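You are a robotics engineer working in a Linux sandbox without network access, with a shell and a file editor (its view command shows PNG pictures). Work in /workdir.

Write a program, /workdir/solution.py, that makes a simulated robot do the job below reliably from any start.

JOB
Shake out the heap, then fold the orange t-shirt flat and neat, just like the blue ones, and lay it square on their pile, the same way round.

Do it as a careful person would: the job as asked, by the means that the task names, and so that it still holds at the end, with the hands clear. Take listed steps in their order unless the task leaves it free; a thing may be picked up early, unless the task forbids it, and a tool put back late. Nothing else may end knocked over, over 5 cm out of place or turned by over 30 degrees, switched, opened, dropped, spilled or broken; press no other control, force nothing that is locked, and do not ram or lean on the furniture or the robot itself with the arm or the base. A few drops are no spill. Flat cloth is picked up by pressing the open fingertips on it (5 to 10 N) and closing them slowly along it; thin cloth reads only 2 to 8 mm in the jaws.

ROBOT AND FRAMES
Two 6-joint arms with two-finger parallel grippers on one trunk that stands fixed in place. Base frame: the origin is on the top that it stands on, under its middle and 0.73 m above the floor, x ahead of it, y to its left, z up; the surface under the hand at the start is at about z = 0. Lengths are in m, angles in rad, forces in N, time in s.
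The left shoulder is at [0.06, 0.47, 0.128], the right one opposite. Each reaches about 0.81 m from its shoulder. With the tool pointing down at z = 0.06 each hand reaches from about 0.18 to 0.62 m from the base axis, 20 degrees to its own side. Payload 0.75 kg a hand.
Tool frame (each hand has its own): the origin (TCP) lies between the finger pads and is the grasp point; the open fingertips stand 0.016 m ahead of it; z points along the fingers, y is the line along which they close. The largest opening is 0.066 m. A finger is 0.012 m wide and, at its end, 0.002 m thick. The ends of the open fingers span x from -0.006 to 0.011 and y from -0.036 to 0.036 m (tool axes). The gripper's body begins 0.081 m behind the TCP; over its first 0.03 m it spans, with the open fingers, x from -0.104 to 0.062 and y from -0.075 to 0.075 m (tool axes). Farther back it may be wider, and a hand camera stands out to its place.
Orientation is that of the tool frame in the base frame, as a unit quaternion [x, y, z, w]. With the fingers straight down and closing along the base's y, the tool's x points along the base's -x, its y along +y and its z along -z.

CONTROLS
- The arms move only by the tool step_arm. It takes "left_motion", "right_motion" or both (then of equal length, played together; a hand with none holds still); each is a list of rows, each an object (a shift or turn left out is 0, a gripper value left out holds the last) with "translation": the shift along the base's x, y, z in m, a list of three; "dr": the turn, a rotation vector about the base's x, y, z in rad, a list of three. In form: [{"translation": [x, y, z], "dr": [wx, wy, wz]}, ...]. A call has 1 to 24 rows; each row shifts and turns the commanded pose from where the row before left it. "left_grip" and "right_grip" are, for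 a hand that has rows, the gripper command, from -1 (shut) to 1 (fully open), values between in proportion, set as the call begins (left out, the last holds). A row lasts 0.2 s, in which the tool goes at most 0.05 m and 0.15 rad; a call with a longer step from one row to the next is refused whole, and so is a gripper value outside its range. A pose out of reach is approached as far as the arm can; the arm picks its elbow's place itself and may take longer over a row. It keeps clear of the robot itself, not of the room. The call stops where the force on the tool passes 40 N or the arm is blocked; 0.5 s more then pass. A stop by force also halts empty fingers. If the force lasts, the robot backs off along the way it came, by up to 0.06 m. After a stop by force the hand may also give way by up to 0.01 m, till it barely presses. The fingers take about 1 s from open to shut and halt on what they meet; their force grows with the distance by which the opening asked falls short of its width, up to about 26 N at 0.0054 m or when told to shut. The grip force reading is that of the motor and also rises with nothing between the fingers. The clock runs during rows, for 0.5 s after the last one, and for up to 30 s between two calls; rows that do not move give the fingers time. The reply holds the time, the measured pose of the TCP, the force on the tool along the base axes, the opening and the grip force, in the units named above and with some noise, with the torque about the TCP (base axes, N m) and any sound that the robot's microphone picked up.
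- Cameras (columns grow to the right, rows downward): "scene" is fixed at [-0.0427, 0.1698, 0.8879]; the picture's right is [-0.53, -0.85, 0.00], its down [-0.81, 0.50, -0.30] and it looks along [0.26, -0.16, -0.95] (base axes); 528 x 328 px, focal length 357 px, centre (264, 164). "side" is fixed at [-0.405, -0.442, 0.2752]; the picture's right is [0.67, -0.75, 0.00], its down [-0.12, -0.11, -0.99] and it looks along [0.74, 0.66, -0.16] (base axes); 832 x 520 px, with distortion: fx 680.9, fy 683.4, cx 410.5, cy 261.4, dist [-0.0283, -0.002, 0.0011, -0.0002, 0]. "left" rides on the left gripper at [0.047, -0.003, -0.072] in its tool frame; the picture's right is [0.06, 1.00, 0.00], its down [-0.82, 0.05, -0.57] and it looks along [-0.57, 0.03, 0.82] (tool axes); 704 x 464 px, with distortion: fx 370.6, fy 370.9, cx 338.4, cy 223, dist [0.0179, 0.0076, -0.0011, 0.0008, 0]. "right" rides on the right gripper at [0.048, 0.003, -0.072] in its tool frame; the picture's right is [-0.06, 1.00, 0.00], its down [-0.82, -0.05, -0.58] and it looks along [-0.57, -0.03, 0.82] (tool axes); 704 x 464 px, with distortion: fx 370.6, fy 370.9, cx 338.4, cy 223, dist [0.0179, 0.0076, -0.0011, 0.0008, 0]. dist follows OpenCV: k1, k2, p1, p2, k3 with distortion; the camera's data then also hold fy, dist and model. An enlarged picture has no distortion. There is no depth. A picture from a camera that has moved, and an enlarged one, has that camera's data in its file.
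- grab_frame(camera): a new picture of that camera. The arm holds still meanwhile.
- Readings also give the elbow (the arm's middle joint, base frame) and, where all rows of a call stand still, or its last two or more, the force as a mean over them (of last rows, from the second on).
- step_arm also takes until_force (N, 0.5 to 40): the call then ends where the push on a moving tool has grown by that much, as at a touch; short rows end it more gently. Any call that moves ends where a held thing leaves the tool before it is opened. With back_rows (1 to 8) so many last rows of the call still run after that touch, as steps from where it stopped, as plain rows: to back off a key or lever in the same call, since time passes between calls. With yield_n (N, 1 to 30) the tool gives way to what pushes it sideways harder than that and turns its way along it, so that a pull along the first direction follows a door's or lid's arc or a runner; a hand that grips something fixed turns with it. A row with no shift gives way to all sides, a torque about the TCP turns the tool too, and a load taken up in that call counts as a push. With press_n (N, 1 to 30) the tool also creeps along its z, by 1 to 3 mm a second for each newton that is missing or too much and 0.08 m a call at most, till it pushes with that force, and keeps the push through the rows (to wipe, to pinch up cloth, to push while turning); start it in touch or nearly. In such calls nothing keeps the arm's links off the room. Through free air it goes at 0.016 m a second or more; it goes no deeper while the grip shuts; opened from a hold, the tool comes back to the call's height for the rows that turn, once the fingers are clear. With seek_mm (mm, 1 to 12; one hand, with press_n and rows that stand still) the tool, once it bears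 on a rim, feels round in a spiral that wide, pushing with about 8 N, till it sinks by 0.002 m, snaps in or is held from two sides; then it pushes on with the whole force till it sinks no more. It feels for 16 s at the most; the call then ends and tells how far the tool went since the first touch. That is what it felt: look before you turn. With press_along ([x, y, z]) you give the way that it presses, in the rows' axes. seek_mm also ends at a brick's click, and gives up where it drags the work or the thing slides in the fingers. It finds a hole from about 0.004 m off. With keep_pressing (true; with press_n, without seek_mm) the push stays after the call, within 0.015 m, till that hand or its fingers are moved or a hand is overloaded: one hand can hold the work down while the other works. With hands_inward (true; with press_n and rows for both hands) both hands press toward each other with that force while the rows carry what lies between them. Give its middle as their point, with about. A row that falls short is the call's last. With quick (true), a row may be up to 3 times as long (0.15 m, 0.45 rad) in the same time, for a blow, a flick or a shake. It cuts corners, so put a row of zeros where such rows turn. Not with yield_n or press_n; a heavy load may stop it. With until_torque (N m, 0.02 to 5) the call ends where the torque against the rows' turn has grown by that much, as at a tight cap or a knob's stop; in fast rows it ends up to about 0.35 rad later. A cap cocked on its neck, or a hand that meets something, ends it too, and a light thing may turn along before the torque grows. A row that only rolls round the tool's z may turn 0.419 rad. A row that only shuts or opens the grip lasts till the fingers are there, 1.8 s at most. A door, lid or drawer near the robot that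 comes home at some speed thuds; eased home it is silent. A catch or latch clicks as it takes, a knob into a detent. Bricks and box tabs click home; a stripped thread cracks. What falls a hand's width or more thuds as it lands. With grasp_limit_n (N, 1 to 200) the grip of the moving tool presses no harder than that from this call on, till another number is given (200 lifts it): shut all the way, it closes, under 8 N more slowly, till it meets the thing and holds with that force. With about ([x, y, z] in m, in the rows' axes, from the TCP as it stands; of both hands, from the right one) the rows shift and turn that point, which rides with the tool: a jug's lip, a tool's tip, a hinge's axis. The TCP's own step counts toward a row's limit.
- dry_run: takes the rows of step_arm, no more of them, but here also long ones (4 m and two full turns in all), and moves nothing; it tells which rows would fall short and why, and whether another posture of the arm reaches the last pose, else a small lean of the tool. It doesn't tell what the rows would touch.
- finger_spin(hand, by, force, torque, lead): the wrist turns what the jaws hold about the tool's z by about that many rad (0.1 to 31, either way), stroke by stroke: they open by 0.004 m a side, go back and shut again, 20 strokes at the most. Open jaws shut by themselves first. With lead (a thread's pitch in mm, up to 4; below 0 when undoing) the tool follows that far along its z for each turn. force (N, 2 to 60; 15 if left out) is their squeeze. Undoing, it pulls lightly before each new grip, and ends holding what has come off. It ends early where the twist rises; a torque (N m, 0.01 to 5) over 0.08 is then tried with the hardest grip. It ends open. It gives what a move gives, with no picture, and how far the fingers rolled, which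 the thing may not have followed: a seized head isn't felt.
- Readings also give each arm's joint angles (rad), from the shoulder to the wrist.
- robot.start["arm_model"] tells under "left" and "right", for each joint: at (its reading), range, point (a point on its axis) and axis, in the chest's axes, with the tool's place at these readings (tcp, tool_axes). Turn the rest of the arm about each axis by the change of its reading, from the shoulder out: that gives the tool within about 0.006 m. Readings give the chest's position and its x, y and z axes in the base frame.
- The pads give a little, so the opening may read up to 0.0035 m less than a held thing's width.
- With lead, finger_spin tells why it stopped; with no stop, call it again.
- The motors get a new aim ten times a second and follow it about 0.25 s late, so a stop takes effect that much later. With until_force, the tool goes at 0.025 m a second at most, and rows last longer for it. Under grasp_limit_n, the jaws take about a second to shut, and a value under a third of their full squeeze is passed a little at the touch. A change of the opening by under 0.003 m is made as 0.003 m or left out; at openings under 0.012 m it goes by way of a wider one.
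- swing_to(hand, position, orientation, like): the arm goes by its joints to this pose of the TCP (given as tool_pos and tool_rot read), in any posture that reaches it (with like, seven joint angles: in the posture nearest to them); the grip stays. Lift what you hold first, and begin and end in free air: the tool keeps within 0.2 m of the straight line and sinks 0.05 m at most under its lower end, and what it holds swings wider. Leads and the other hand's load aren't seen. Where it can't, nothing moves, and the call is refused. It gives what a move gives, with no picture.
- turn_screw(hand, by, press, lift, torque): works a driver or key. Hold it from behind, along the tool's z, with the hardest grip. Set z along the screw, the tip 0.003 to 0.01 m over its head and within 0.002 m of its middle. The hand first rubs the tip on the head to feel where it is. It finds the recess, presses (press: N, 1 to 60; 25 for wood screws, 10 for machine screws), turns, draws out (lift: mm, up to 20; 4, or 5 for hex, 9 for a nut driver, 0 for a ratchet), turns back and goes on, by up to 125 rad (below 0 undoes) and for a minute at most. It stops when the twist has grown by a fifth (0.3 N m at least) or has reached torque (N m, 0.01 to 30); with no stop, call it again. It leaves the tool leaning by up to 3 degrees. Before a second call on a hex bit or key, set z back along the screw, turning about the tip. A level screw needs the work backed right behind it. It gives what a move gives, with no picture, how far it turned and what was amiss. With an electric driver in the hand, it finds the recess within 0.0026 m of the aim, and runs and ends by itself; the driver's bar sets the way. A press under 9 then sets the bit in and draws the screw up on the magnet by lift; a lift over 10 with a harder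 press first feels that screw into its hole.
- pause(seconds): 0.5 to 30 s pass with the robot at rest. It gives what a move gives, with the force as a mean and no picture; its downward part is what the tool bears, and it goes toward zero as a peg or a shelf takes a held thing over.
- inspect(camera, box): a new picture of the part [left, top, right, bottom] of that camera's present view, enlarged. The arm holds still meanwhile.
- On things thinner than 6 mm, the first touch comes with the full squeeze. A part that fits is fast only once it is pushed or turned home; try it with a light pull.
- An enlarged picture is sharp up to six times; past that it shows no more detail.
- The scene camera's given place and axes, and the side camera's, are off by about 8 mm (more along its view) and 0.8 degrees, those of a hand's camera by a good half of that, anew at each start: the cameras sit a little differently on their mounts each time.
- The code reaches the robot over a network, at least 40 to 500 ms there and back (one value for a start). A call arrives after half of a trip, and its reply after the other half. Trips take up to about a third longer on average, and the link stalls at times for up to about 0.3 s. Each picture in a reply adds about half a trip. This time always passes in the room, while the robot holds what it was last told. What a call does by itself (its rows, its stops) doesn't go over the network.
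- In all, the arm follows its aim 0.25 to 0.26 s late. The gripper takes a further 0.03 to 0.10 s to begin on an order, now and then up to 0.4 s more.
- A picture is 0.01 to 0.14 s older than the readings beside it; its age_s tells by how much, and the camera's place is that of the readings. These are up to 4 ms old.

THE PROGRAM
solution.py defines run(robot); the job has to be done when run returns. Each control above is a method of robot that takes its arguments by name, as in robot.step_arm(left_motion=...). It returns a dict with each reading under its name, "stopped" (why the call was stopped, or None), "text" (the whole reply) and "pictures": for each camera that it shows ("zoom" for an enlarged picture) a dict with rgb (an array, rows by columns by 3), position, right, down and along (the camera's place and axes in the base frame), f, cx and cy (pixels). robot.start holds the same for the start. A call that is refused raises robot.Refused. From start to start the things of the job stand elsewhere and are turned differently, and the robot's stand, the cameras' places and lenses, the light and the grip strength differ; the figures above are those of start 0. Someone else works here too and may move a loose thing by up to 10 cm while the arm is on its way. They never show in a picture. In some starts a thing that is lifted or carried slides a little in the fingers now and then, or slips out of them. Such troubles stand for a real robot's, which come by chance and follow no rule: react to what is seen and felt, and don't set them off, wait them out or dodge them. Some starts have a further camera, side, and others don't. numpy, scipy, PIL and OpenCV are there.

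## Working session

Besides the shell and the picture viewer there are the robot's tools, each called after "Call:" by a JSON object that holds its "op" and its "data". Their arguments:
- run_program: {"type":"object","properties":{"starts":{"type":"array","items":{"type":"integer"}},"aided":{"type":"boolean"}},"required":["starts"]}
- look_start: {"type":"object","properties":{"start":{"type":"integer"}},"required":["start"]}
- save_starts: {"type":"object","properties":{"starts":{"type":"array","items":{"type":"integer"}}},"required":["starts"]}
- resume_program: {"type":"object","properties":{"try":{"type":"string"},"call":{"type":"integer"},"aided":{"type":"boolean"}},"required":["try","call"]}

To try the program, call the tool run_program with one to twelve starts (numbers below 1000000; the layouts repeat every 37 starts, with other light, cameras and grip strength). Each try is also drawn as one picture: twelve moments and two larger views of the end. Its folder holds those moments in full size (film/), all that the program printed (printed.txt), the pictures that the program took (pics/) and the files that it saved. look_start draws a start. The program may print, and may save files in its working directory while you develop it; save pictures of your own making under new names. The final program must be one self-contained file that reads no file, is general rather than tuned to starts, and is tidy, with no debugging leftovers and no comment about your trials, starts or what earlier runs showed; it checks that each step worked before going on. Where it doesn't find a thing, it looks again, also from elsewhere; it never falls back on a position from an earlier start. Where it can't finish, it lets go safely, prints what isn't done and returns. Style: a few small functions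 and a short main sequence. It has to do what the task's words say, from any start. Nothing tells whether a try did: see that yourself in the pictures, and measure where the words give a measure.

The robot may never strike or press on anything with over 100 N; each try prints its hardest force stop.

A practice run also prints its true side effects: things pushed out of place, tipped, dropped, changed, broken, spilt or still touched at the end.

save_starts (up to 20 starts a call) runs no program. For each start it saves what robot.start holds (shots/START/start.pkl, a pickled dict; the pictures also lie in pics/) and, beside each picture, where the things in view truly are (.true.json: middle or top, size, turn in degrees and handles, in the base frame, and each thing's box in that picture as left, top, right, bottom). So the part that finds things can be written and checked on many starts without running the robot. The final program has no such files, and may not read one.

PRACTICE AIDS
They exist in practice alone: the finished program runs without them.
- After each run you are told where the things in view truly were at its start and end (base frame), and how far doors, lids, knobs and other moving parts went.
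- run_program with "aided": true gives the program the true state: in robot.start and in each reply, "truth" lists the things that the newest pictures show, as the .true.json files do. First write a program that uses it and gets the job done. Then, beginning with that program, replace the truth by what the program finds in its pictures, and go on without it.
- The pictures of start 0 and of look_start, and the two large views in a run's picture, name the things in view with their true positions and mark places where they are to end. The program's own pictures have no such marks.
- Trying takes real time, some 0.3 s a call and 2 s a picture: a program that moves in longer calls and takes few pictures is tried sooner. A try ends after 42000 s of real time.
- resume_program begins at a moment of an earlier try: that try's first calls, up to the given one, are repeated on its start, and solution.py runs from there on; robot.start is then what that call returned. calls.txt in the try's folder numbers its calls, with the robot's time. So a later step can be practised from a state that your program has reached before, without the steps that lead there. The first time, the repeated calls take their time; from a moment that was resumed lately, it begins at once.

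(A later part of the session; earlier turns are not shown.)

View /workdir/runs/044_start74/film.png

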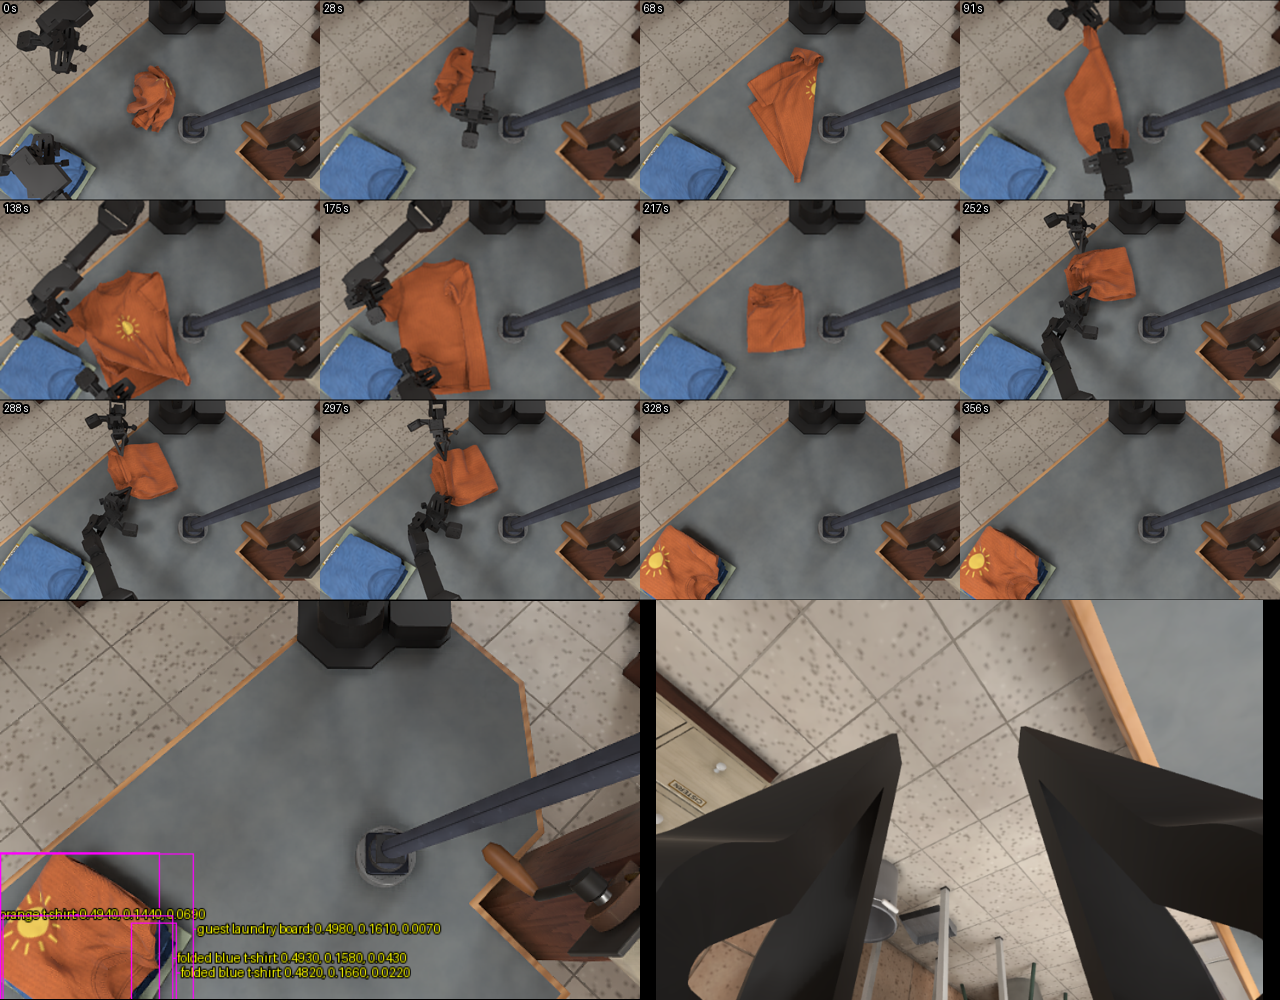

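```bash
cd /workdir; for s in 89 74 95; do echo == $s; awk '/^packet/{f=1} f' runs/044_start$s/log.txt | grep -v -E 'TRUTH|BLUE' | awk '/^result/{c++} c<1' | cut -c1-250; done | head -130
```

```text
== 89
packet [ 0.247 -0.061] 1.69 [0.211 0.257] fill 0.89
134 step_arm left=16 right=16 left_grip=0.36 right_grip=0.36 quick=True w=2718 t=265.2 L[0.3213, 0.0865, 0.0868] F[1.6, -0.5, 3.5] q=2.6 n=0 g=0.0449 R[0.3244, -0.2314, 0.0852] F[2.1, -1.0, 4.8] q=-0.7 n=0 g=0.0448
135 step_arm left=1 right=1 w=2719 t=266.1 L[0.2989, 0.0533, 0.0663] F[-3.7, 2.8, 3.4] q=2.6 n=0 g=0.0449 R[0.3182, -0.1935, 0.0624] F[-7.5, -3.5, 3.1] q=-0.7 n=0 g=0.0448
136 step_arm left=7 right=7 press_n=6 w=2742 t=268.3 L[0.2999, 0.0504, 0.0199] F[1.6, 3.0, 9.1] q=2.5 n=0 g=0.0444 R[0.3229, -0.1899, 0.0298] F[1.6, -3.4, 6.6] q=-0.9 n=0 g=0.0431
137 step_arm left=17 right=17 press_n=3 w=2812 t=272.4 L[0.3081, -0.0035, 0.0206] F[-7.2, 11.2, 5.6] q=2.6 n=0 g=0.0447 R[0.3148, -0.1372, 0.0307] F[-6.6, -10.7, 9.0] q=-0.7 n=0 g=0.0445
138 step_arm left=8 right=8 w=2849 t=274.8 L[0.2915, -0.0037, 0.0808] F[6.2, -6.5, -2.3] q=2.4 n=0 g=0.0449 R[0.3018, -0.1406, 0.0862] F[8.9, 5.8, -4.8] q=-0.8 n=0 g=0.0448
139 grab_frame camera=side w=2853
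140 grab_frame camera=scene w=2859
141 step_arm left=5 right=5 left_grip=-1.0 right_grip=-1.0 w=2883 t=277.8 L[0.2905, -0.0029, 0.0814] F[7.1, -6.7, -2.9] q=2.4 n=17 g=0.0 R[0.3013, -0.1409, 0.087] F[6.6, 4.1, -5.6] q=-0.8 n=15 g=0.0
142 step_arm left=3 right=3 w=2889 t=279.1 L[0.288, -0.0001, 0.0318] F[0.6, 0.9, -0.2] q=2.7 n=17 g=0.0 R[0.2963, -0.1434, 0.0422] F[1.1, -1.1, -7.9] q=-0.7 n=15 g=0.0
143 step_arm left=2 w=2904 t=280.3 L[0.289, -0.0008, 0.0376] F[2.2, -0.6, -7.2] q=2.7 n=17 g=0.0
144 step_arm left=6 left_grip=0.09 w=2928 t=282.2 L[0.3175, 0.0409, 0.0679] F[9.3, -8.4, -5.5] q=2.7 n=0 g=0.036
145 step_arm left=17 left_grip=0.09 quick=True w=2975 t=286.4 L[0.2879, 0.3944, 0.2064] F[7.9, -3.5, 1.3] q=0.0 n=0 g=0.036
146 step_arm right=2 w=2988 t=287.5 R[0.2962, -0.1434, 0.0419] F[1.1, -2.1, -8.8] q=-0.7 n=14 g=0.0
147 step_arm right=6 right_grip=0.09 w=3015 t=289.5 R[0.3031, -0.1917, 0.0704] F[8.5, 6.0, -6.0] q=-0.6 n=0 g=0.036
148 step_arm right=9 right_grip=0.09 quick=True w=3018 t=292.0 R[0.2855, -0.4302, 0.193] F[1.1, 0.5, -7.6] q=-0.0 n=0 g=0.036
149 grab_frame camera=scene w=3019
150 step_arm right=11 right_grip=1.0 quick=True w=3022 t=295.3 R[0.3309, -0.3142, 0.5137] F[-5.6, -4.7, -15.1] q=-2.6 n=0 g=0.0659
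151 grab_frame camera=right w=3022
152 step_arm right=11 quick=True w=3025 t=298.6 R[0.2863, -0.4309, 0.2051] F[0.5, 0.7, 5.3] q=-0.0 n=0 g=0.0659
turn right [ 0.03  -0.032 -0.005]
packet [ 0.248 -0.061] 1.7 [0.212 0.259] fill 0.89
153 step_arm left=16 right=16 left_grip=0.36 right_grip=0.36 quick=True w=3028 t=302.7 L[0.3182, 0.0862, 0.0942] F[1.7, 0.2, 4.1] q=2.7 n=0 g=0.0449 R[0.3229, -0.2364, 0.0899] F[2.5, -1.7, 3.8] q=-0.7 n=0 g=0.0449
154 step_arm left=1 right=1 w=3029 t=303.6 L[0.2953, 0.0514, 0.0684] F[-5.1, 4.4, 2.7] q=2.6 n=0 g=0.0449 R[0.3172, -0.1974, 0.066] F[-7.8, -3.9, 2.6] q=-0.7 n=0 g=0.0449
155 step_arm left=7 right=7 press_n=6 w=3031 t=305.8 L[0.2971, 0.048, 0.0204] F[1.6, 0.6, 5.1] q=2.5 n=0 g=0.0449 R[0.322, -0.1944, 0.0298] F[-0.3, -7.2, 12.3] q=-0.9 n=0 g=0.0435
156 step_arm left=17 right=17 press_n=3 w=3066 t=310.0 L[0.3052, -0.0056, 0.0205] F[-6.1, 10.3, 5.9] q=2.7 n=0 g=0.0447 R[0.3121, -0.1399, 0.0309] F[-7.5, -7.3, 4.5] q=-0.7 n=0 g=0.0449
157 step_arm left=5 right=5 left_grip=-1.0 right_grip=-1.0 w=3113 t=312.8 L[0.302, -0.008, 0.0176] F[-1.6, 3.4, 3.2] q=2.6 n=21 g=0.0099 R[0.3115, -0.139, 0.03] F[-6.9, -4.8, 3.2] q=-0.7 n=13 g=0.0078
158 step_arm left=8 right=8 w=3153 t=315.2 L[0.2876, -0.0074, 0.0815] F[3.8, -5.9, -3.3] q=2.4 n=21 g=0.0097 R[0.2976, -0.1429, 0.0874] F[7.9, 5.9, -6.7] q=-0.9 n=13 g=0.0078
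159 grab_frame camera=side w=3157
160 grab_frame camera=scene w=3162
161 step_arm left=5 right=5 left_grip=-1.0 right_grip=-1.0 w=3192 t=317.6 L[0.2878, -0.0073, 0.0823] F[5.1, -7.0, -3.2] q=2.4 n=21 g=0.0097 R[0.2976, -0.143, 0.0876] F[7.6, 4.6, -7.1] q=-0.9 n=12 g=0.0078
162 step_arm left=1 right=1 w=3211 t=318.6 L[0.2859, 0.0029, 0.0752] F[7.9, -8.7, -6.6] q=2.4 n=21 g=0.0097 R[0.2994, -0.1517, 0.0887] F[6.9, 5.5, -5.9] q=-0.9 n=13 g=0.0078
163 step_arm left=20 press_n=5 w=3298 t=323.4 L[0.2809, 0.0238, 0.0776] F[7.2, -11.7, -7.5] q=2.4 n=21 g=0.0097
164 grab_frame camera=side w=3302
165 grab_frame camera=scene w=3307
166 step_arm left=3 right=3 w=3334 t=325.3 L[0.278, 0.0262, 0.0334] F[2.0, -6.2, -6.2] q=2.6 n=22 g=0.0097 R[0.2936, -0.1508, 0.0432] F[-0.1, 4.2, -5.2] q=-0.7 n=13 g=0.0078
167 grab_frame camera=scene w=3338
finger left [ 0.092 -0.073] [ 0.093 -0.039] 0.106 drop 0.178 0.191
finger right [-0.073 -0.054] [-0.069 -0.04 ] 0.1 drop 0.154 0.191
span 0.154 0.17 -0.11
168 grab_frame camera=side w=3346
169 grab_frame camera=scene w=3353
170 step_arm left=15 right=15 w=3429 t=330.2 L[0.2847, 0.0172, 0.29] F[-7.5, 7.1, -5.6] q=2.2 n=21 g=0.0095 R[0.2728, -0.1502, 0.2578] F[1.7, 1.4, -7.6] q=-2.2 n=13 g=0.0077
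171 grab_frame camera=side w=3434
172 grab_frame camera=scene w=3441
173 step_arm left=14 right=14 w=3507 t=335.2 L[0.6939, 0.217, 0.2654] F[-5.9, -1.4, 1.0] q=1.2 n=20 g=0.0092 R[0.6118, 0.0812, 0.245] F[-18.8, -15.3, -2.9] q=-0.4 n=13 g=0.0076
174 step_arm left=2 right=2 w=3527 t=336.4 L[0.6966, 0.222, 0.2689] F[-22.1, -0.6, -5.1] q=1.2 n=20 g=0.0092 R[0.611, 0.0811, 0.2505] F[-6.9, -5.1, -1.1] q=-0.4 n=12 g=0.0076
175 step_arm left=2 right=2 w=3547 t=337.6 L[0.6974, 0.2252, 0.2698] F[-23.1, -3.1, -4.8] q=1.2 n=21 g=0.0094 R[0.6106, 0.0815, 0.2505] F[9.8, 9.4, 4.7] q=-0.4 n=13 g=0.0076
176 step_arm left=12 right=12 w=3601 t=340.9 L[0.557, 0.3507, 0.089] F[4.3, -3.1, 0.0] q=-0.6 n=20 g=0.009 R[0.48, 0.195, 0.0917] F[1.5, 0.7, 2.9] q=-1.6 n=12 g=0.0076
177 step_arm left=2 right=2 w=3614 t=342.0 L[0.558, 0.3524, 0.0935] F[-11.8, -6.6, -0.1] q=-0.6 n=20 g=0.009 R[0.479, 0.1958, 0.0913] F[5.6, 8.4, 1.6] q=-1.6 n=13 g=0.0076
178 step_arm left=2 right=2 w=3630 t=343.2 L[0.5615, 0.3531, 0.0964] F[-15.9, -8.6, 2.2] q=-0.6 n=20 g=0.009 R[0.479, 0.1958, 0.0913] F[8.6, 14.7, -1.0] q=-1.6 n=12 g=0.0076
179 step_arm left=2 right=2 w=3645 t=344.3 L[0.5615, 0.3531, 0.0931] F[-15.8, -8.1, 3.0] q=-0.6 n=20 g=0.009 R[0.4784, 0.1948, 0.0891] F[12.7, 17.0, -1.2] q=-1.6 n=12 g=0.0076
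180 step_arm left=2 right=2 w=3659 t=345.4 L[0.5616, 0.3539, 0.0935] F[-15.6, -9.3, 3.2] q=-0.6 n=20 g=0.009 R[0.4785, 0.1953, 0.0952] F[-4.3, -8.1, -1.6] q=-1.6 n=13 g=0.0076
181 grab_frame camera=side w=3663
182 grab_frame camera=scene w=3667
183 step_arm right=2 w=3683 t=347.3 R[0.4775, 0.1957, 0.0891] F[17.3, 25.3, -1.9] q=-1.7 n=12 g=0.0076
184 step_arm right=6 right_grip=0.09 w=3708 t=349.4 R[0.4501, 0.151, 0.1136] F[11.1, 19.0, -2.8] q=-1.6 n=0 g=0.0356
185 step_arm right=15 right_grip=0.09 quick=True w=3750 t=353.1 R[0.2925, -0.4146, 0.2] F[8.9, 2.6, 1.8] q=-0.0 n=0 g=0.0356
186 step_arm left=2 w=3764 t=354.2 L[0.5578, 0.3608, 0.0871] F[14.1, 3.5, -6.2] q=-0.6 n=20 g=0.009
187 step_arm left=2 w=3779 t=355.4 L[0.5593, 0.3537, 0.09] F[0.4, 0.7, -5.8] q=-0.6 n=20 g=0.009
188 grab_frame camera=side w=3782
189 grab_frame camera=scene w=3786
190 step_arm left=2 w=3800 t=357.2 L[0.5598, 0.3535, 0.0925] F[1.6, 2.0, -6.7] q=-0.6 n=19 g=0.009
191 step_arm left=6 left_grip=0.09 w=3820 t=359.2 L[0.561, 0.4049, 0.1193] F[1.8, -0.6, -7.0] q=-0.5 n=0 g=0.0358
192 step_arm left=11 left_grip=0.09 quick=True w=3832 t=362.2 L[0.2932, 0.4249, 0.2017] F[8.5, -1.3, 2.1] q=-0.0 n=0 g=0.0358
193 step_arm left=11 left_grip=1.0 quick=True w=3834 t=365.1 L[0.5457, 0.2989, 0.434] F[-13.7, 2.9, -12.5] q=2.7 n=0 g=0.0659
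194 grab_frame camera=left w=3835
195 step_arm left=10 quick=True w=3837 t=368.2 L[0.2919, 0.4231, 0.2011] F[8.2, -2.9, 0.8] q=-0.0 n=0 g=0.0659
== 74
packet [ 0.18  -0.186] 1.74 [0.208 0.252] fill 0.9
141 step_arm left=15 right=15 left_grip=0.36 right_grip=0.36 quick=True w=3283 t=243.3 L[0.2634, -0.0188, 0.0816] F[1.7, 0.7, 3.9] q=2.7 n=0 g=0.045 R[0.2822, -0.342, 0.0893] F[1.5, -0.1, 4.9] q=-0.9 n=0 g=0.0448
142 step_arm left=1 right=1 w=3284 t=244.1 L[0.2415, -0.052, 0.0605] F[-4.9, 8.2, 2.6] q=2.7 n=0 g=0.045 R[0.2831, -0.3049, 0.0708] F[1.4, -1.2, 5.7] q=-0.9 n=0 g=0.0448
143 step_arm left=7 right=7 press_n=6 w=3286 t=246.1 L[0.2442, -0.0576, 0.0397] F[-2.3, 5.2, 9.3] q=2.7 n=0 g=0.044 R[0.2838, -0.3034, 0.031] F[1.3, -6.4, 15.4] q=-1.1 n=0 g=0.0434
144 step_arm left=17 right=17 press_n=3 w=3315 t=250.1 L[0.2548, -0.1108, 0.0398] F[-5.6, 15.4, 7.0] q=2.8 n=0 g=0.0448 R[0.2731, -0.2461, 0.0321] F[1.1, -1.3, 2.9] q=-1.1 n=0 g=0.0448
145 step_arm left=7 right=7 w=3342 t=252.1 L[0.2383, -0.1076, 0.0724] F[5.7, -11.1, -5.0] q=2.5 n=0 g=0.045 R[0.2625, -0.2543, 0.0955] F[2.9, 1.8, 5.3] q=-1.2 n=0 g=0.0448
146 grab_frame camera=side w=3344
147 grab_frame camera=scene w=3347
148 step_arm left=5 right=5 left_grip=-1.0 right_grip=-1.0 w=3377 t=254.7 L[0.2379, -0.1072, 0.0729] F[5.6, -10.0, 0.2] q=2.5 n=33 g=0.0058 R[0.2625, -0.2546, 0.0959] F[1.3, 1.2, 4.2] q=-1.2 n=25 g=0.0
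149 step_arm left=3 right=3 w=3398 t=256.0 L[0.236, -0.1053, 0.0316] F[1.4, 0.0, 1.0] q=2.9 n=33 g=0.0058 R[0.2562, -0.255, 0.0467] F[2.0, -1.4, -8.2] q=-1.0 n=26 g=0.0
150 step_arm right=2 w=3412 t=257.0 R[0.2563, -0.2548, 0.0468] F[0.4, -1.5, -8.3] q=-1.0 n=26 g=0.0
151 step_arm right=6 right_grip=0.09 w=3439 t=258.8 R[0.258, -0.3066, 0.0732] F[0.0, 1.2, -9.7] q=-0.9 n=0 g=0.036
152 step_arm right=9 right_grip=0.09 quick=True w=3468 t=261.2 R[0.3034, -0.4267, 0.198] F[-8.5, -1.8, -5.9] q=-0.0 n=0 g=0.036
153 step_arm left=3 w=3486 t=262.5 L[0.237, -0.1051, 0.035] F[-0.9, 0.0, -0.1] q=2.8 n=33 g=0.0058
154 step_arm left=6 left_grip=0.09 w=3507 t=264.3 L[0.2618, -0.0603, 0.065] F[7.2, -11.9, -5.2] q=2.7 n=0 g=0.0358
155 step_arm left=16 left_grip=0.09 quick=True w=3513 t=268.1 L[0.3042, 0.4115, 0.2058] F[10.2, -2.3, 1.8] q=-0.0 n=0 g=0.0358
156 grab_frame camera=scene w=3514
packet [ 0.178 -0.188] 1.73 [0.206 0.256] fill 0.89
157 step_arm left=15 right=15 left_grip=0.36 right_grip=0.36 quick=True w=3517 t=271.9 L[0.2631, -0.0278, 0.0975] F[1.8, -0.3, 3.5] q=2.8 n=0 g=0.0448 R[0.2826, -0.3476, 0.0856] F[1.3, -1.6, 4.8] q=-0.9 n=0 g=0.045
158 step_arm left=1 right=1 w=3518 t=272.8 L[0.2428, -0.0602, 0.0685] F[-5.6, 9.1, 3.3] q=2.8 n=0 g=0.0448 R[0.2789, -0.3053, 0.0668] F[2.0, -0.9, 5.7] q=-1.0 n=0 g=0.045
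159 step_arm left=7 right=7 press_n=6 w=3520 t=274.8 L[0.244, -0.0659, 0.0398] F[-3.9, 9.0, 9.8] q=2.7 n=0 g=0.044 R[0.2802, -0.3031, 0.0312] F[1.4, -5.2, 9.9] q=-1.1 n=0 g=0.0438
160 step_arm left=17 right=17 press_n=3 w=3555 t=278.8 L[0.2558, -0.1215, 0.0402] F[-6.9, 16.4, 6.7] q=2.8 n=0 g=0.0445 R[0.2707, -0.247, 0.032] F[-0.8, -3.8, 3.5] q=-1.1 n=0 g=0.0449
161 step_arm left=5 right=5 left_grip=-1.0 right_grip=-1.0 w=3649 t=285.2 L[0.2528, -0.1232, 0.0362] F[-5.3, 6.7, 3.0] q=2.8 n=16 g=0.0077 R[0.27, -0.2455, 0.0316] F[-0.3, -1.8, 3.8] q=-1.1 n=33 g=0.007
162 step_arm left=7 right=7 w=3674 t=287.3 L[0.238, -0.1166, 0.0695] F[5.8, -10.4, -5.2] q=2.6 n=15 g=0.0074 R[0.2596, -0.2505, 0.0953] F[1.9, 1.5, 5.2] q=-1.3 n=33 g=0.007
163 grab_frame camera=side w=3676
164 grab_frame camera=scene w=3678
165 step_arm left=5 right=5 left_grip=-1.0 right_grip=-1.0 w=3696 t=289.3 L[0.238, -0.1163, 0.0699] F[4.2, -9.5, -5.2] q=2.6 n=14 g=0.0074 R[0.2595, -0.2505, 0.0954] F[2.9, 1.5, 5.2] q=-1.3 n=33 g=0.007
166 step_arm left=1 right=1 w=3706 t=290.1 L[0.2364, -0.1082, 0.0702] F[7.4, -12.6, -6.3] q=2.5 n=15 g=0.0074 R[0.2609, -0.2601, 0.0939] F[1.5, 1.9, 3.7] q=-1.3 n=33 g=0.007
167 step_arm left=20 press_n=5 w=3757 t=294.7 L[0.2353, -0.0999, 0.0733] F[7.3, -13.8, -5.6] q=2.5 n=15 g=0.0074
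168 grab_frame camera=side w=3759
169 grab_frame camera=scene w=3761
170 step_arm left=3 right=3 w=3777 t=296.3 L[0.2325, -0.0964, 0.0321] F[1.5, -3.3, -2.4] q=2.9 n=16 g=0.0079 R[0.2536, -0.2585, 0.0418] F[0.3, 2.2, -10.1] q=-1.1 n=33 g=0.0068
171 grab_frame camera=scene w=3779
finger left [ 0.076 -0.04 ] [ 0.081 -0.049] 0.134 drop 0.174 0.194
finger right [-0.072 -0.038] [-0.064 -0.049] 0.109 drop 0.148 0.194
span 0.14 0.169 -0.07
172 grab_frame camera=side w=3783
173 grab_frame camera=scene w=3786
174 step_arm left=15 right=15 w=3832 t=300.6 L[0.2435, -0.105, 0.2875] F[-6.7, 15.5, -9.1] q=2.5 n=14 g=0.0072 R[0.2325, -0.2598, 0.263] F[3.0, -2.6, -7.4] q=-2.2 n=33 g=0.0067
175 grab_frame camera=side w=3834
176 grab_frame camera=scene w=3837
177 step_arm left=12 right=12 w=3874 t=304.1 L[0.6329, 0.1563, 0.2681] F[0.9, -0.6, 3.7] q=1.3 n=14 g=0.0072 R[0.5701, 0.0161, 0.2486] F[-12.6, -10.7, -0.5] q=-1.8 n=33 g=0.0067
178 step_arm left=2 right=2 w=3887 t=305.1 L[0.6365, 0.1626, 0.2676] F[-6.2, -1.3, 0.2] q=1.3 n=14 g=0.0072 R[0.5706, 0.0169, 0.2521] F[-12.8, -9.8, -0.8] q=-1.7 n=33 g=0.0067
179 step_arm left=12 right=12 w=3928 t=308.1 L[0.4727, 0.2506, 0.1027] F[1.4, -1.8, 3.1] q=-0.9 n=13 g=0.007 R[0.4144, 0.1051, 0.0989] F[-1.8, -3.1, 3.2] q=-2.6 n=33 g=0.0066
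180 step_arm left=2 right=2 w=3942 t=309.1 L[0.4726, 0.2573, 0.0923] F[1.8, -2.6, 3.7] q=-0.9 n=14 g=0.007 R[0.4134, 0.1056, 0.0968] F[-3.7, -6.7, 2.9] q=-2.6 n=33 g=0.0066
181 grab_frame camera=side w=3944
182 grab_frame camera=scene w=3947
183 step_arm right=2 w=3961 t=310.5 R[0.4132, 0.1052, 0.0985] F[-4.3, -5.3, -3.1] q=-2.5 n=33 g=0.0066
184 step_arm right=6 right_grip=0.09 w=3982 t=312.3 R[0.3949, 0.0584, 0.1207] F[8.5, 11.0, -3.3] q=-2.7 n=0 g=0.0356
185 step_arm right=16 right_grip=0.09 quick=True w=4028 t=316.1 R[0.2942, -0.4137, 0.1964] F[9.4, 2.3, 2.8] q=-0.0 n=0 g=0.0356
186 grab_frame camera=side w=4030
187 grab_frame camera=scene w=4032
188 step_arm left=2 w=4045 t=317.5 L[0.4706, 0.2579, 0.1051] F[7.5, -1.3, -6.7] q=-0.8 n=13 g=0.007
189 step_arm left=6 left_grip=0.09 w=4062 t=319.3 L[0.4673, 0.3112, 0.132] F[9.5, 0.5, -5.4] q=-0.8 n=0 g=0.036
190 step_arm left=11 left_grip=0.09 quick=True w=4069 t=322.1 L[0.2925, 0.4131, 0.2021] F[8.5, -1.9, 2.0] q=0.0 n=0 g=0.036
191 step_arm left=10 left_grip=1.0 quick=True w=4071 t=324.7 L[0.4587, 0.1897, 0.4352] F[-11.8, 6.9, -14.2] q=2.8 n=0 g=0.066
192 grab_frame camera=left w=4072
193 step_arm left=9 quick=True w=4074 t=327.4 L[0.2932, 0.4123, 0.2017] F[8.3, -3.7, 3.9] q=0.0 n=0 g=0.066
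== 95
packet [ 0.252 -0.045] 1.7 [0.218 0.256] fill 0.88
```

```bash
cd /workdir; python3 dev/at.py 4 440 0.2 044_89:149,159,160,164,165,169,171,181,188,194 044_74:156,163,168,173,175,181,182,186,187,192
```

```text
(no output)
```

View /workdir/pics/m0.png

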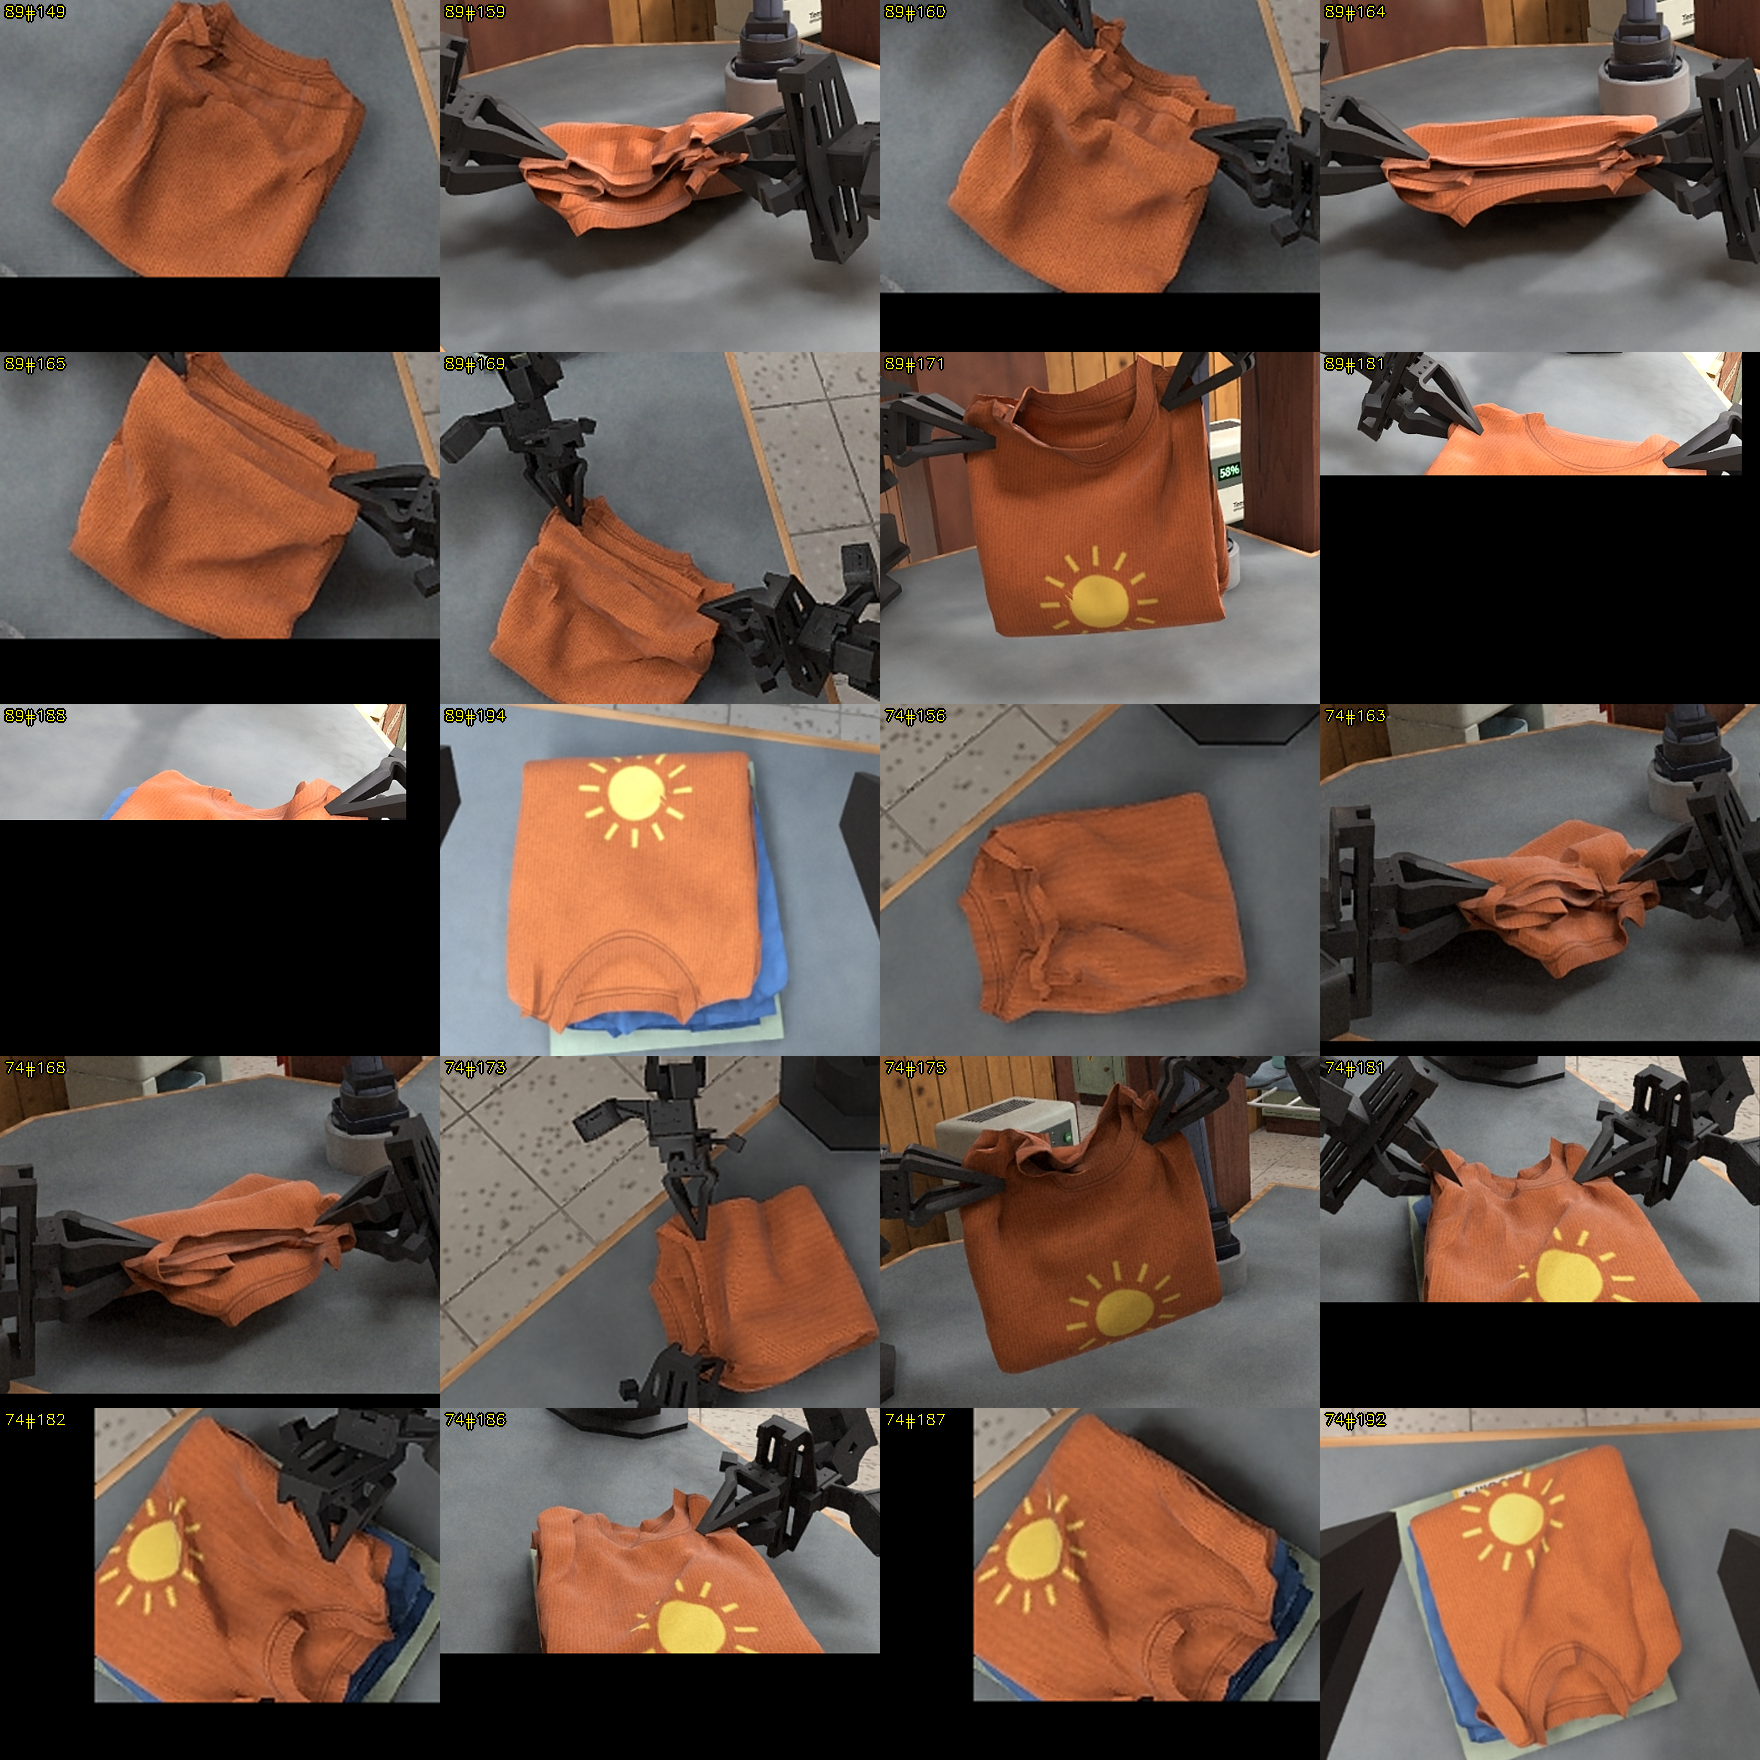

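```bash
cd /workdir; cat dev/fits.py; timeout 300 python3 dev/fits.py '044_start100,044_start107,044_start87,044_start93,044_start83,044_start79' 250 8
```

```text
"""fits.py RUNGLOB [width [cols [kinds]]]: each look with its logged fit drawn in, a start to a row"""
import sys,re; sys.path.insert(0,'/workdir/dev')
import viz,glob,json
from job import *
W=int(sys.argv[2]) if len(sys.argv)>2 else 260; cols=int(sys.argv[3]) if len(sys.argv)>3 else 6; kinds=tuple((sys.argv[4] if len(sys.argv)>4 else 'fit,laid').split(','))
ims=[];L=[]
for r in sum([sorted(glob.glob('/workdir/runs/'+g)) for g in sys.argv[1].split(',')],[]):
    pics=[p for p in sorted(glob.glob(r.replace('runs','keep')+'/*_scene.png') or glob.glob(r+'/pics/*_scene.png'))]; lines=open(r+'/log.txt').readlines()
    k=len(pics)-sum('camera=scene' in l and 'grab' in l for l in lines)-1
    for l in lines:
        if 'grab_frame camera=scene' in l: k+=1; n=l.split()[0]
        if l.startswith(kinds) and not re.search(r'/[12] flaw|/0.0[24]/',l):
            o=top_view(viz.load(pics[k]))[:,:,::-1].copy(); m=re.match(r'(fit|laid) (\[.*?\])',l)
            if m:
                for q in cells(placed(np.array(json.loads(m[2])),along(OUTLINE,0.02))): cv2.circle(o,(int(q[1]),int(q[0])),1,(0,255,0),-1)
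            ims.append(o[170:470,130:470]); L.append(f"{r.split('start')[1]}#{n} {l.split()[0]} "+(' '.join(l.split(']')[1].split()[:3 if ' s ' in l else 1]) if m else ''))

viz.sheet(ims,cols,'/workdir/pics/m0.png',size=(W,W*300//340),labels=L)
```

View /workdir/pics/m0.png

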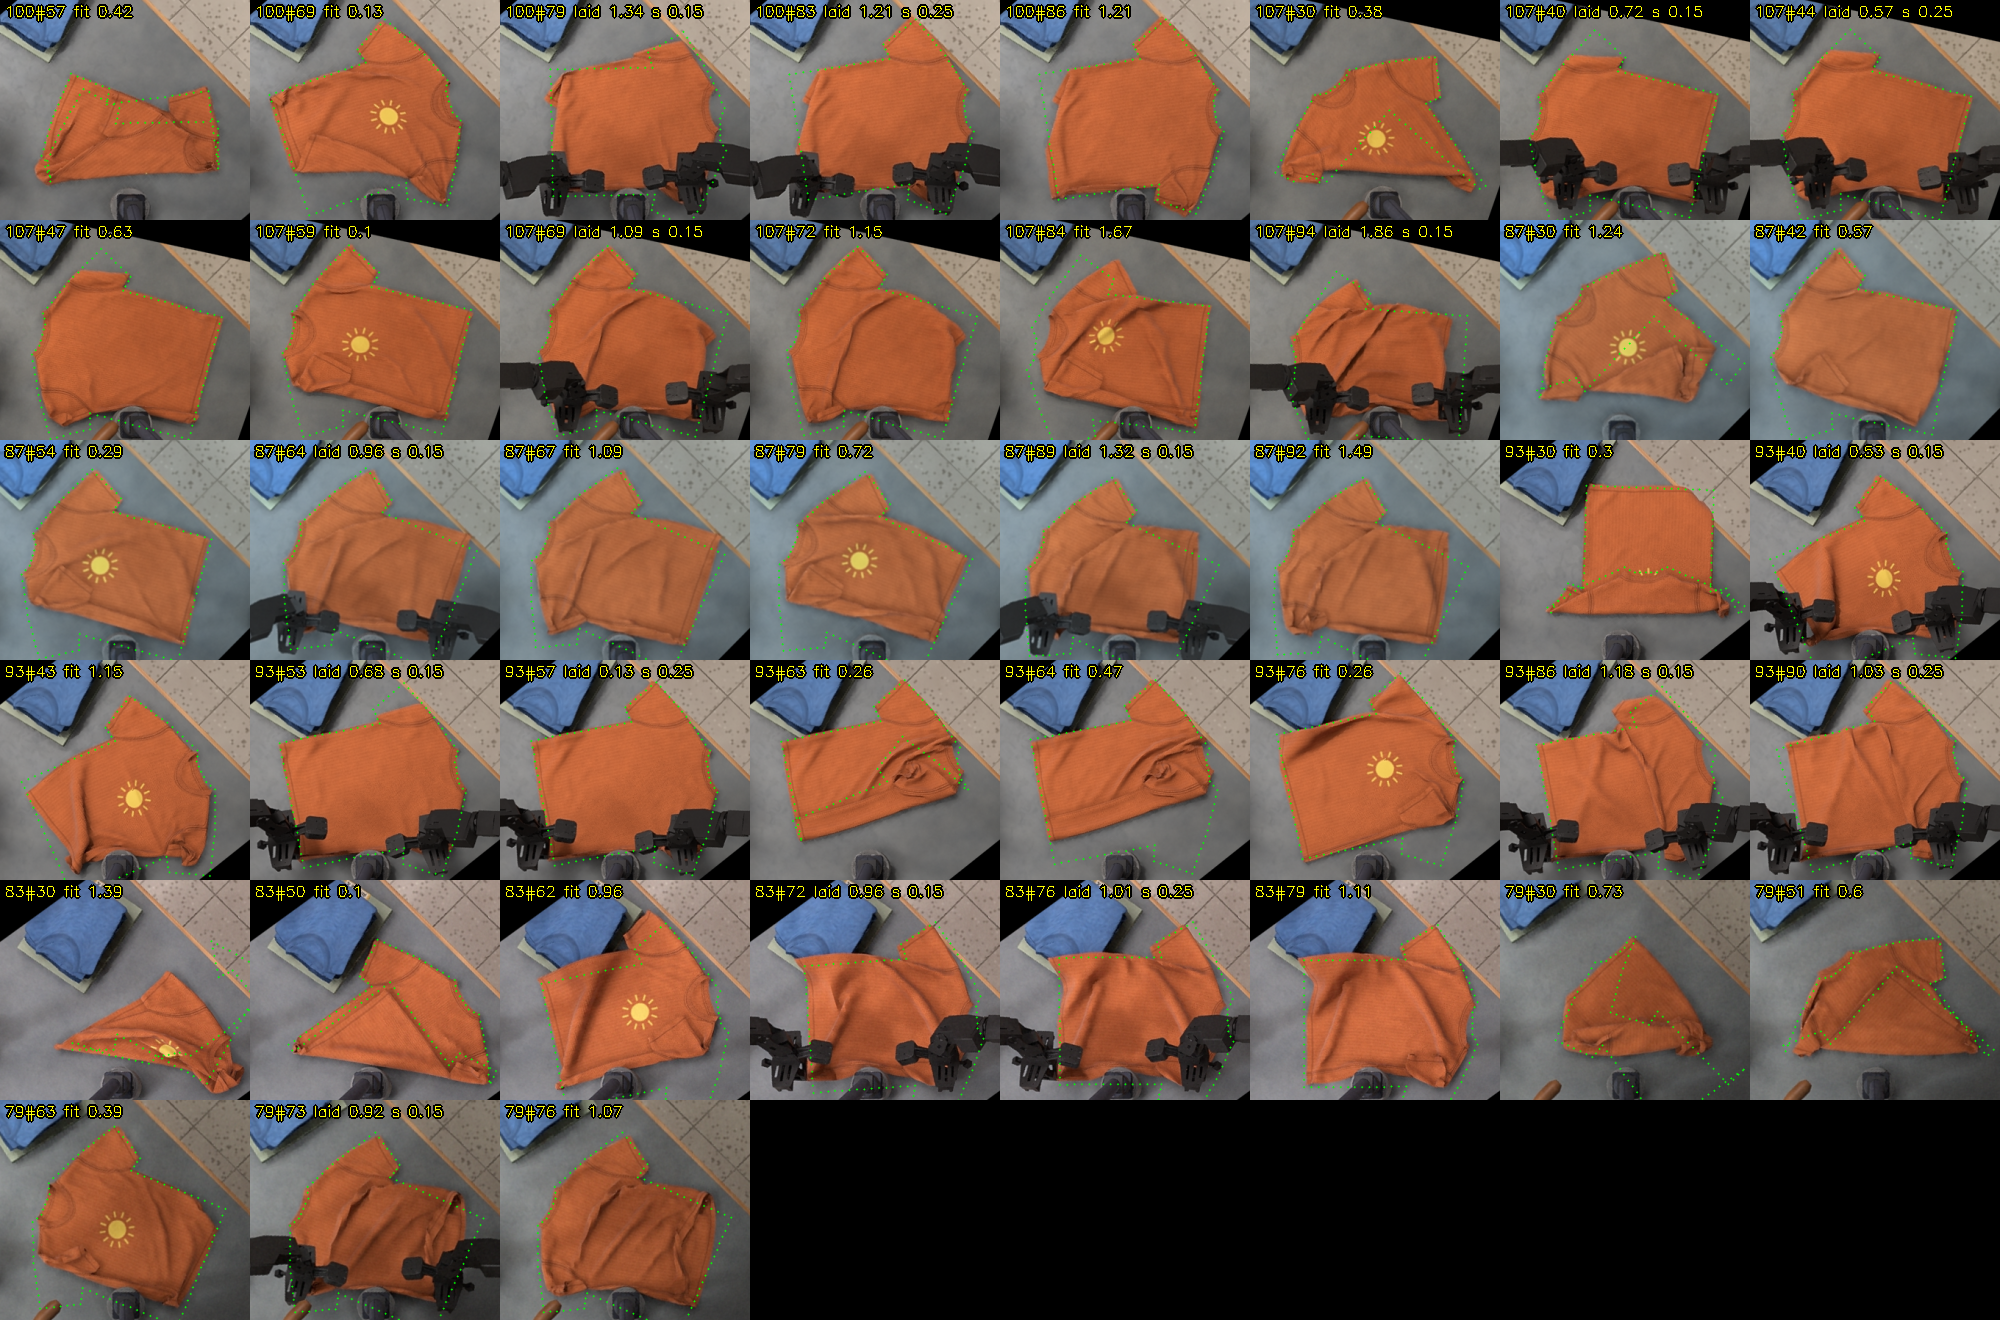

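```bash
cd /workdir; for r in $(ls runs | cut -c1-3 | sort -u); do n=$(cat runs/${r}_*/log.txt 2>/dev/null | grep -c '^laid'); [ "$n" -gt 0 ] && echo "$r $n $(ls -d runs/${r}_* | wc -l) $(cat runs/${r}_*/log.txt | grep '^laid' | sed 's/.*\] //' | head -3 | tr '\n' '|' | cut -c1-220)"; done; ls dev; cat dev/holds.py; cat dev/first.py
```

```text
008 7 10 0.44 print False squeeze 0.985|0.73 print True squeeze 0.8578141048037761|0.57 print True squeeze 0.8765052740995087|
009 1 1 0.3 short 0.015 print False squeeze 1|
031 28 12 1.47 short 0.074 print True squeeze 0.9661841930338431|0.52 short 0.042 print False squeeze 1|0.71 short 0.028 print False squeeze 1|
040 94 12 0.16 s 0.13 short 0.01 print True apart [0.335 0.353 0.345]|0.18 s 0.0 short 0.015 print True apart [0.335 0.353 0.346]|1.14 s -0.15 short 0.027 print True apart [0.335 0.353 0.349]|
041 65 12 0.14 s 0.17 flaw 0.4 astray 0.053 print True|0.57 s 0.17 flaw 1.64 astray 0.047 print False|0.47 s 0.09 flaw 1.35 astray 0.038 print False|
042 43 12 0.77 s 0.14 flaw 1.54 astray 0.104 print False|0.61 s 0.14 flaw 1.22 astray 0.07 print False|1.05 s 0.25 flaw 2.17 astray 0.043 print False|
043 194 12 1.12 s 0.15 flaw 2.25 astray 0.036 print True apart 0.318|1.33 s 0.15 flaw 2.66 astray 0.057 print True apart 0.322|1.1 s 0.15 flaw 2.21 astray 0.068 print True apart 0.339|
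044 25 12 1.34 s 0.15 flaw 2.93 astray 0.03 print False apart 0.348|1.21 s 0.25 flaw 2.42 astray 0.023 print False apart 0.348|0.41 s 0.15 flaw 0.82 astray 0.068 print False apart 0.348|
__pycache__
at.py
batch.py
brief.py
build
core.py
ed.py
end.py
exp1.py
fake.py
fb.py
first.py
fits.py
gr.py
hl.py
holds.py
hook.py
job.py
job_v10_037.py
job_v11_039.py
job_v12_040.py
job_v13_041.py
job_v14_042.py
job_v15_043.py
job_v16_044.py
job_v1_foldhang.py
job_v2_openhang.py
job_v3.py
job_v4_foldside.py
job_v5_open2.py
job_v6_pins.py
job_v7_dprime.py
job_v8_031.py
job_v9_032.py
judge.py
keep
kin.py
land.py
landcheck.py
last
lg
piles.json
pk.py
pv.py
rel.py
resume.py
sc.py
sd.py
seq.py
shape.py
spy.py
strip.py
tr.py
tt.py
viz.py
wid.py
z.py
import sys,json,glob,re; sys.path.insert(0,'/workdir/dev')
from job import *
np.set_printoptions(precision=1,suppress=True,linewidth=200)
rows=[]
for r in sorted(sum([glob.glob('/workdir/runs/'+g) for g in sys.argv[1].split(',')],[])):
    st=None
    for l in open(r+'/log.txt'):
        if 'TRUTH' in l: t=json.loads(l.split('TRUTH')[1])
        m=re.match(r'fit (\[.*?\]) ([\d.]+)',l)
        if m: f=json.loads(m[1]); st=dict(fit=f,c0=float(m[2]),own=np.array(t['own_corners']),pin={},g={},n={},kind='flat' if f[4]>0.3 else 'T' if abs(np.cos(f[3]))<0.35 else 'side' if abs(np.cos(f[3]))>0.93 else 'D')
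        if st and 'step_arm' in l:
            for h,p,n,g in re.findall(r' ([LR])(\[.*?\]) F.*? n=(\S+) g=(\S+)',l):
                if {'L':'left','R':'right'}[h]+'_grip=-1.0' in l: st['pin'][h]=np.array(json.loads(p))
                st['g'][h]=float(g); st['n'][h]=int(n); st[h]=np.array(json.loads(p))
            call=l.split()[0]
        m=re.match(r'laid (\[.*?\]) ([\d.]+)',l)
        if m and st:
            f=np.array(json.loads(m[1])); hs='LR' if np.cos(f[2])>0 else 'RL'; own=np.array(t['own_corners'])
            d0=[100*norm(st['own'][2*i:2*i+2,:2]-st['pin'][h][:2],axis=1).min() for i,h in enumerate(hs)]
            d1=[100*norm(own[2*i:2*i+2]-st[h]+(0,0,0.016),axis=1).min() for i,h in enumerate(hs)]
            rows.append((float(m[2]),'%-12s #%-4s %-4s %s c0 %.2f pinch-corner hem %.1f slv %.1f | laid %.1f %.1f | gap %.1f %.1f n %2d %2d apart %.1f -> %.1f'%(r[14:],call,st['kind'],hs,st['c0'],*d0,*d1,*[1e3*st['g'][h] for h in hs],*[st['n'][h] for h in hs],100*norm(st['pin']['L']-st['pin']['R']),100*norm(st['L']-st['R']))))
            st=None
for c,s in sorted(rows,key=lambda x:(x[1].split()[2],x[0])): print('%.2f'%c,s)
"""first.py RUNS width cols: for each hold, the look before and the first lay"""
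import sys,re; sys.path.insert(0,'/workdir/dev')
import viz,glob,json
from job import *
W=int(sys.argv[2]); cols=int(sys.argv[3])
ims=[];L=[]
for r in sum([sorted(glob.glob('/workdir/runs/'+g)) for g in sys.argv[1].split(',')],[]):
    pics=sorted(glob.glob(r.replace('runs','keep')+'/*_scene.png')); lines=open(r+'/log.txt').readlines()
    k=len(pics)-sum('camera=scene' in l and 'grab' in l for l in lines)-1; prev=None
    for l in lines:
        if 'grab_frame camera=scene' in l: k+=1; n=l.split()[0]
        if 'TRUTH' in l: t=json.loads(l.split('TRUTH')[1])
        m=re.match(r'(fit|laid) (\[.*?\]) ([\d.]+)',l)
        if m:
            o=cv2.resize(top_view(viz.load(pics[k]))[170:470,130:470,::-1],None,fx=2,fy=2,interpolation=cv2.INTER_CUBIC)
            o=np.clip(o*(215/np.percentile(o[...,2],97)),0,255).astype(np.uint8)
            if 't' in globals():
                for q,c in zip(cells(np.array(t['own_corners'])[:,:2]),[(0,255,0)]*2+[(255,0,0)]*2): cv2.circle(o,(2*int(q[1]-130),2*int(q[0]-170)),4,c,-1)
            cur=o,f"{r.split('start')[1]}#{n} {m[1]} {m[3]}"
            if m[1]=='fit': prev=cur
            elif prev:
                for o,s in (prev,cur): ims.append(o);L.append(s)
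                prev=None
viz.sheet(ims,cols,'/workdir/pics/m0.png',size=(W,W*300//340),labels=L)
```

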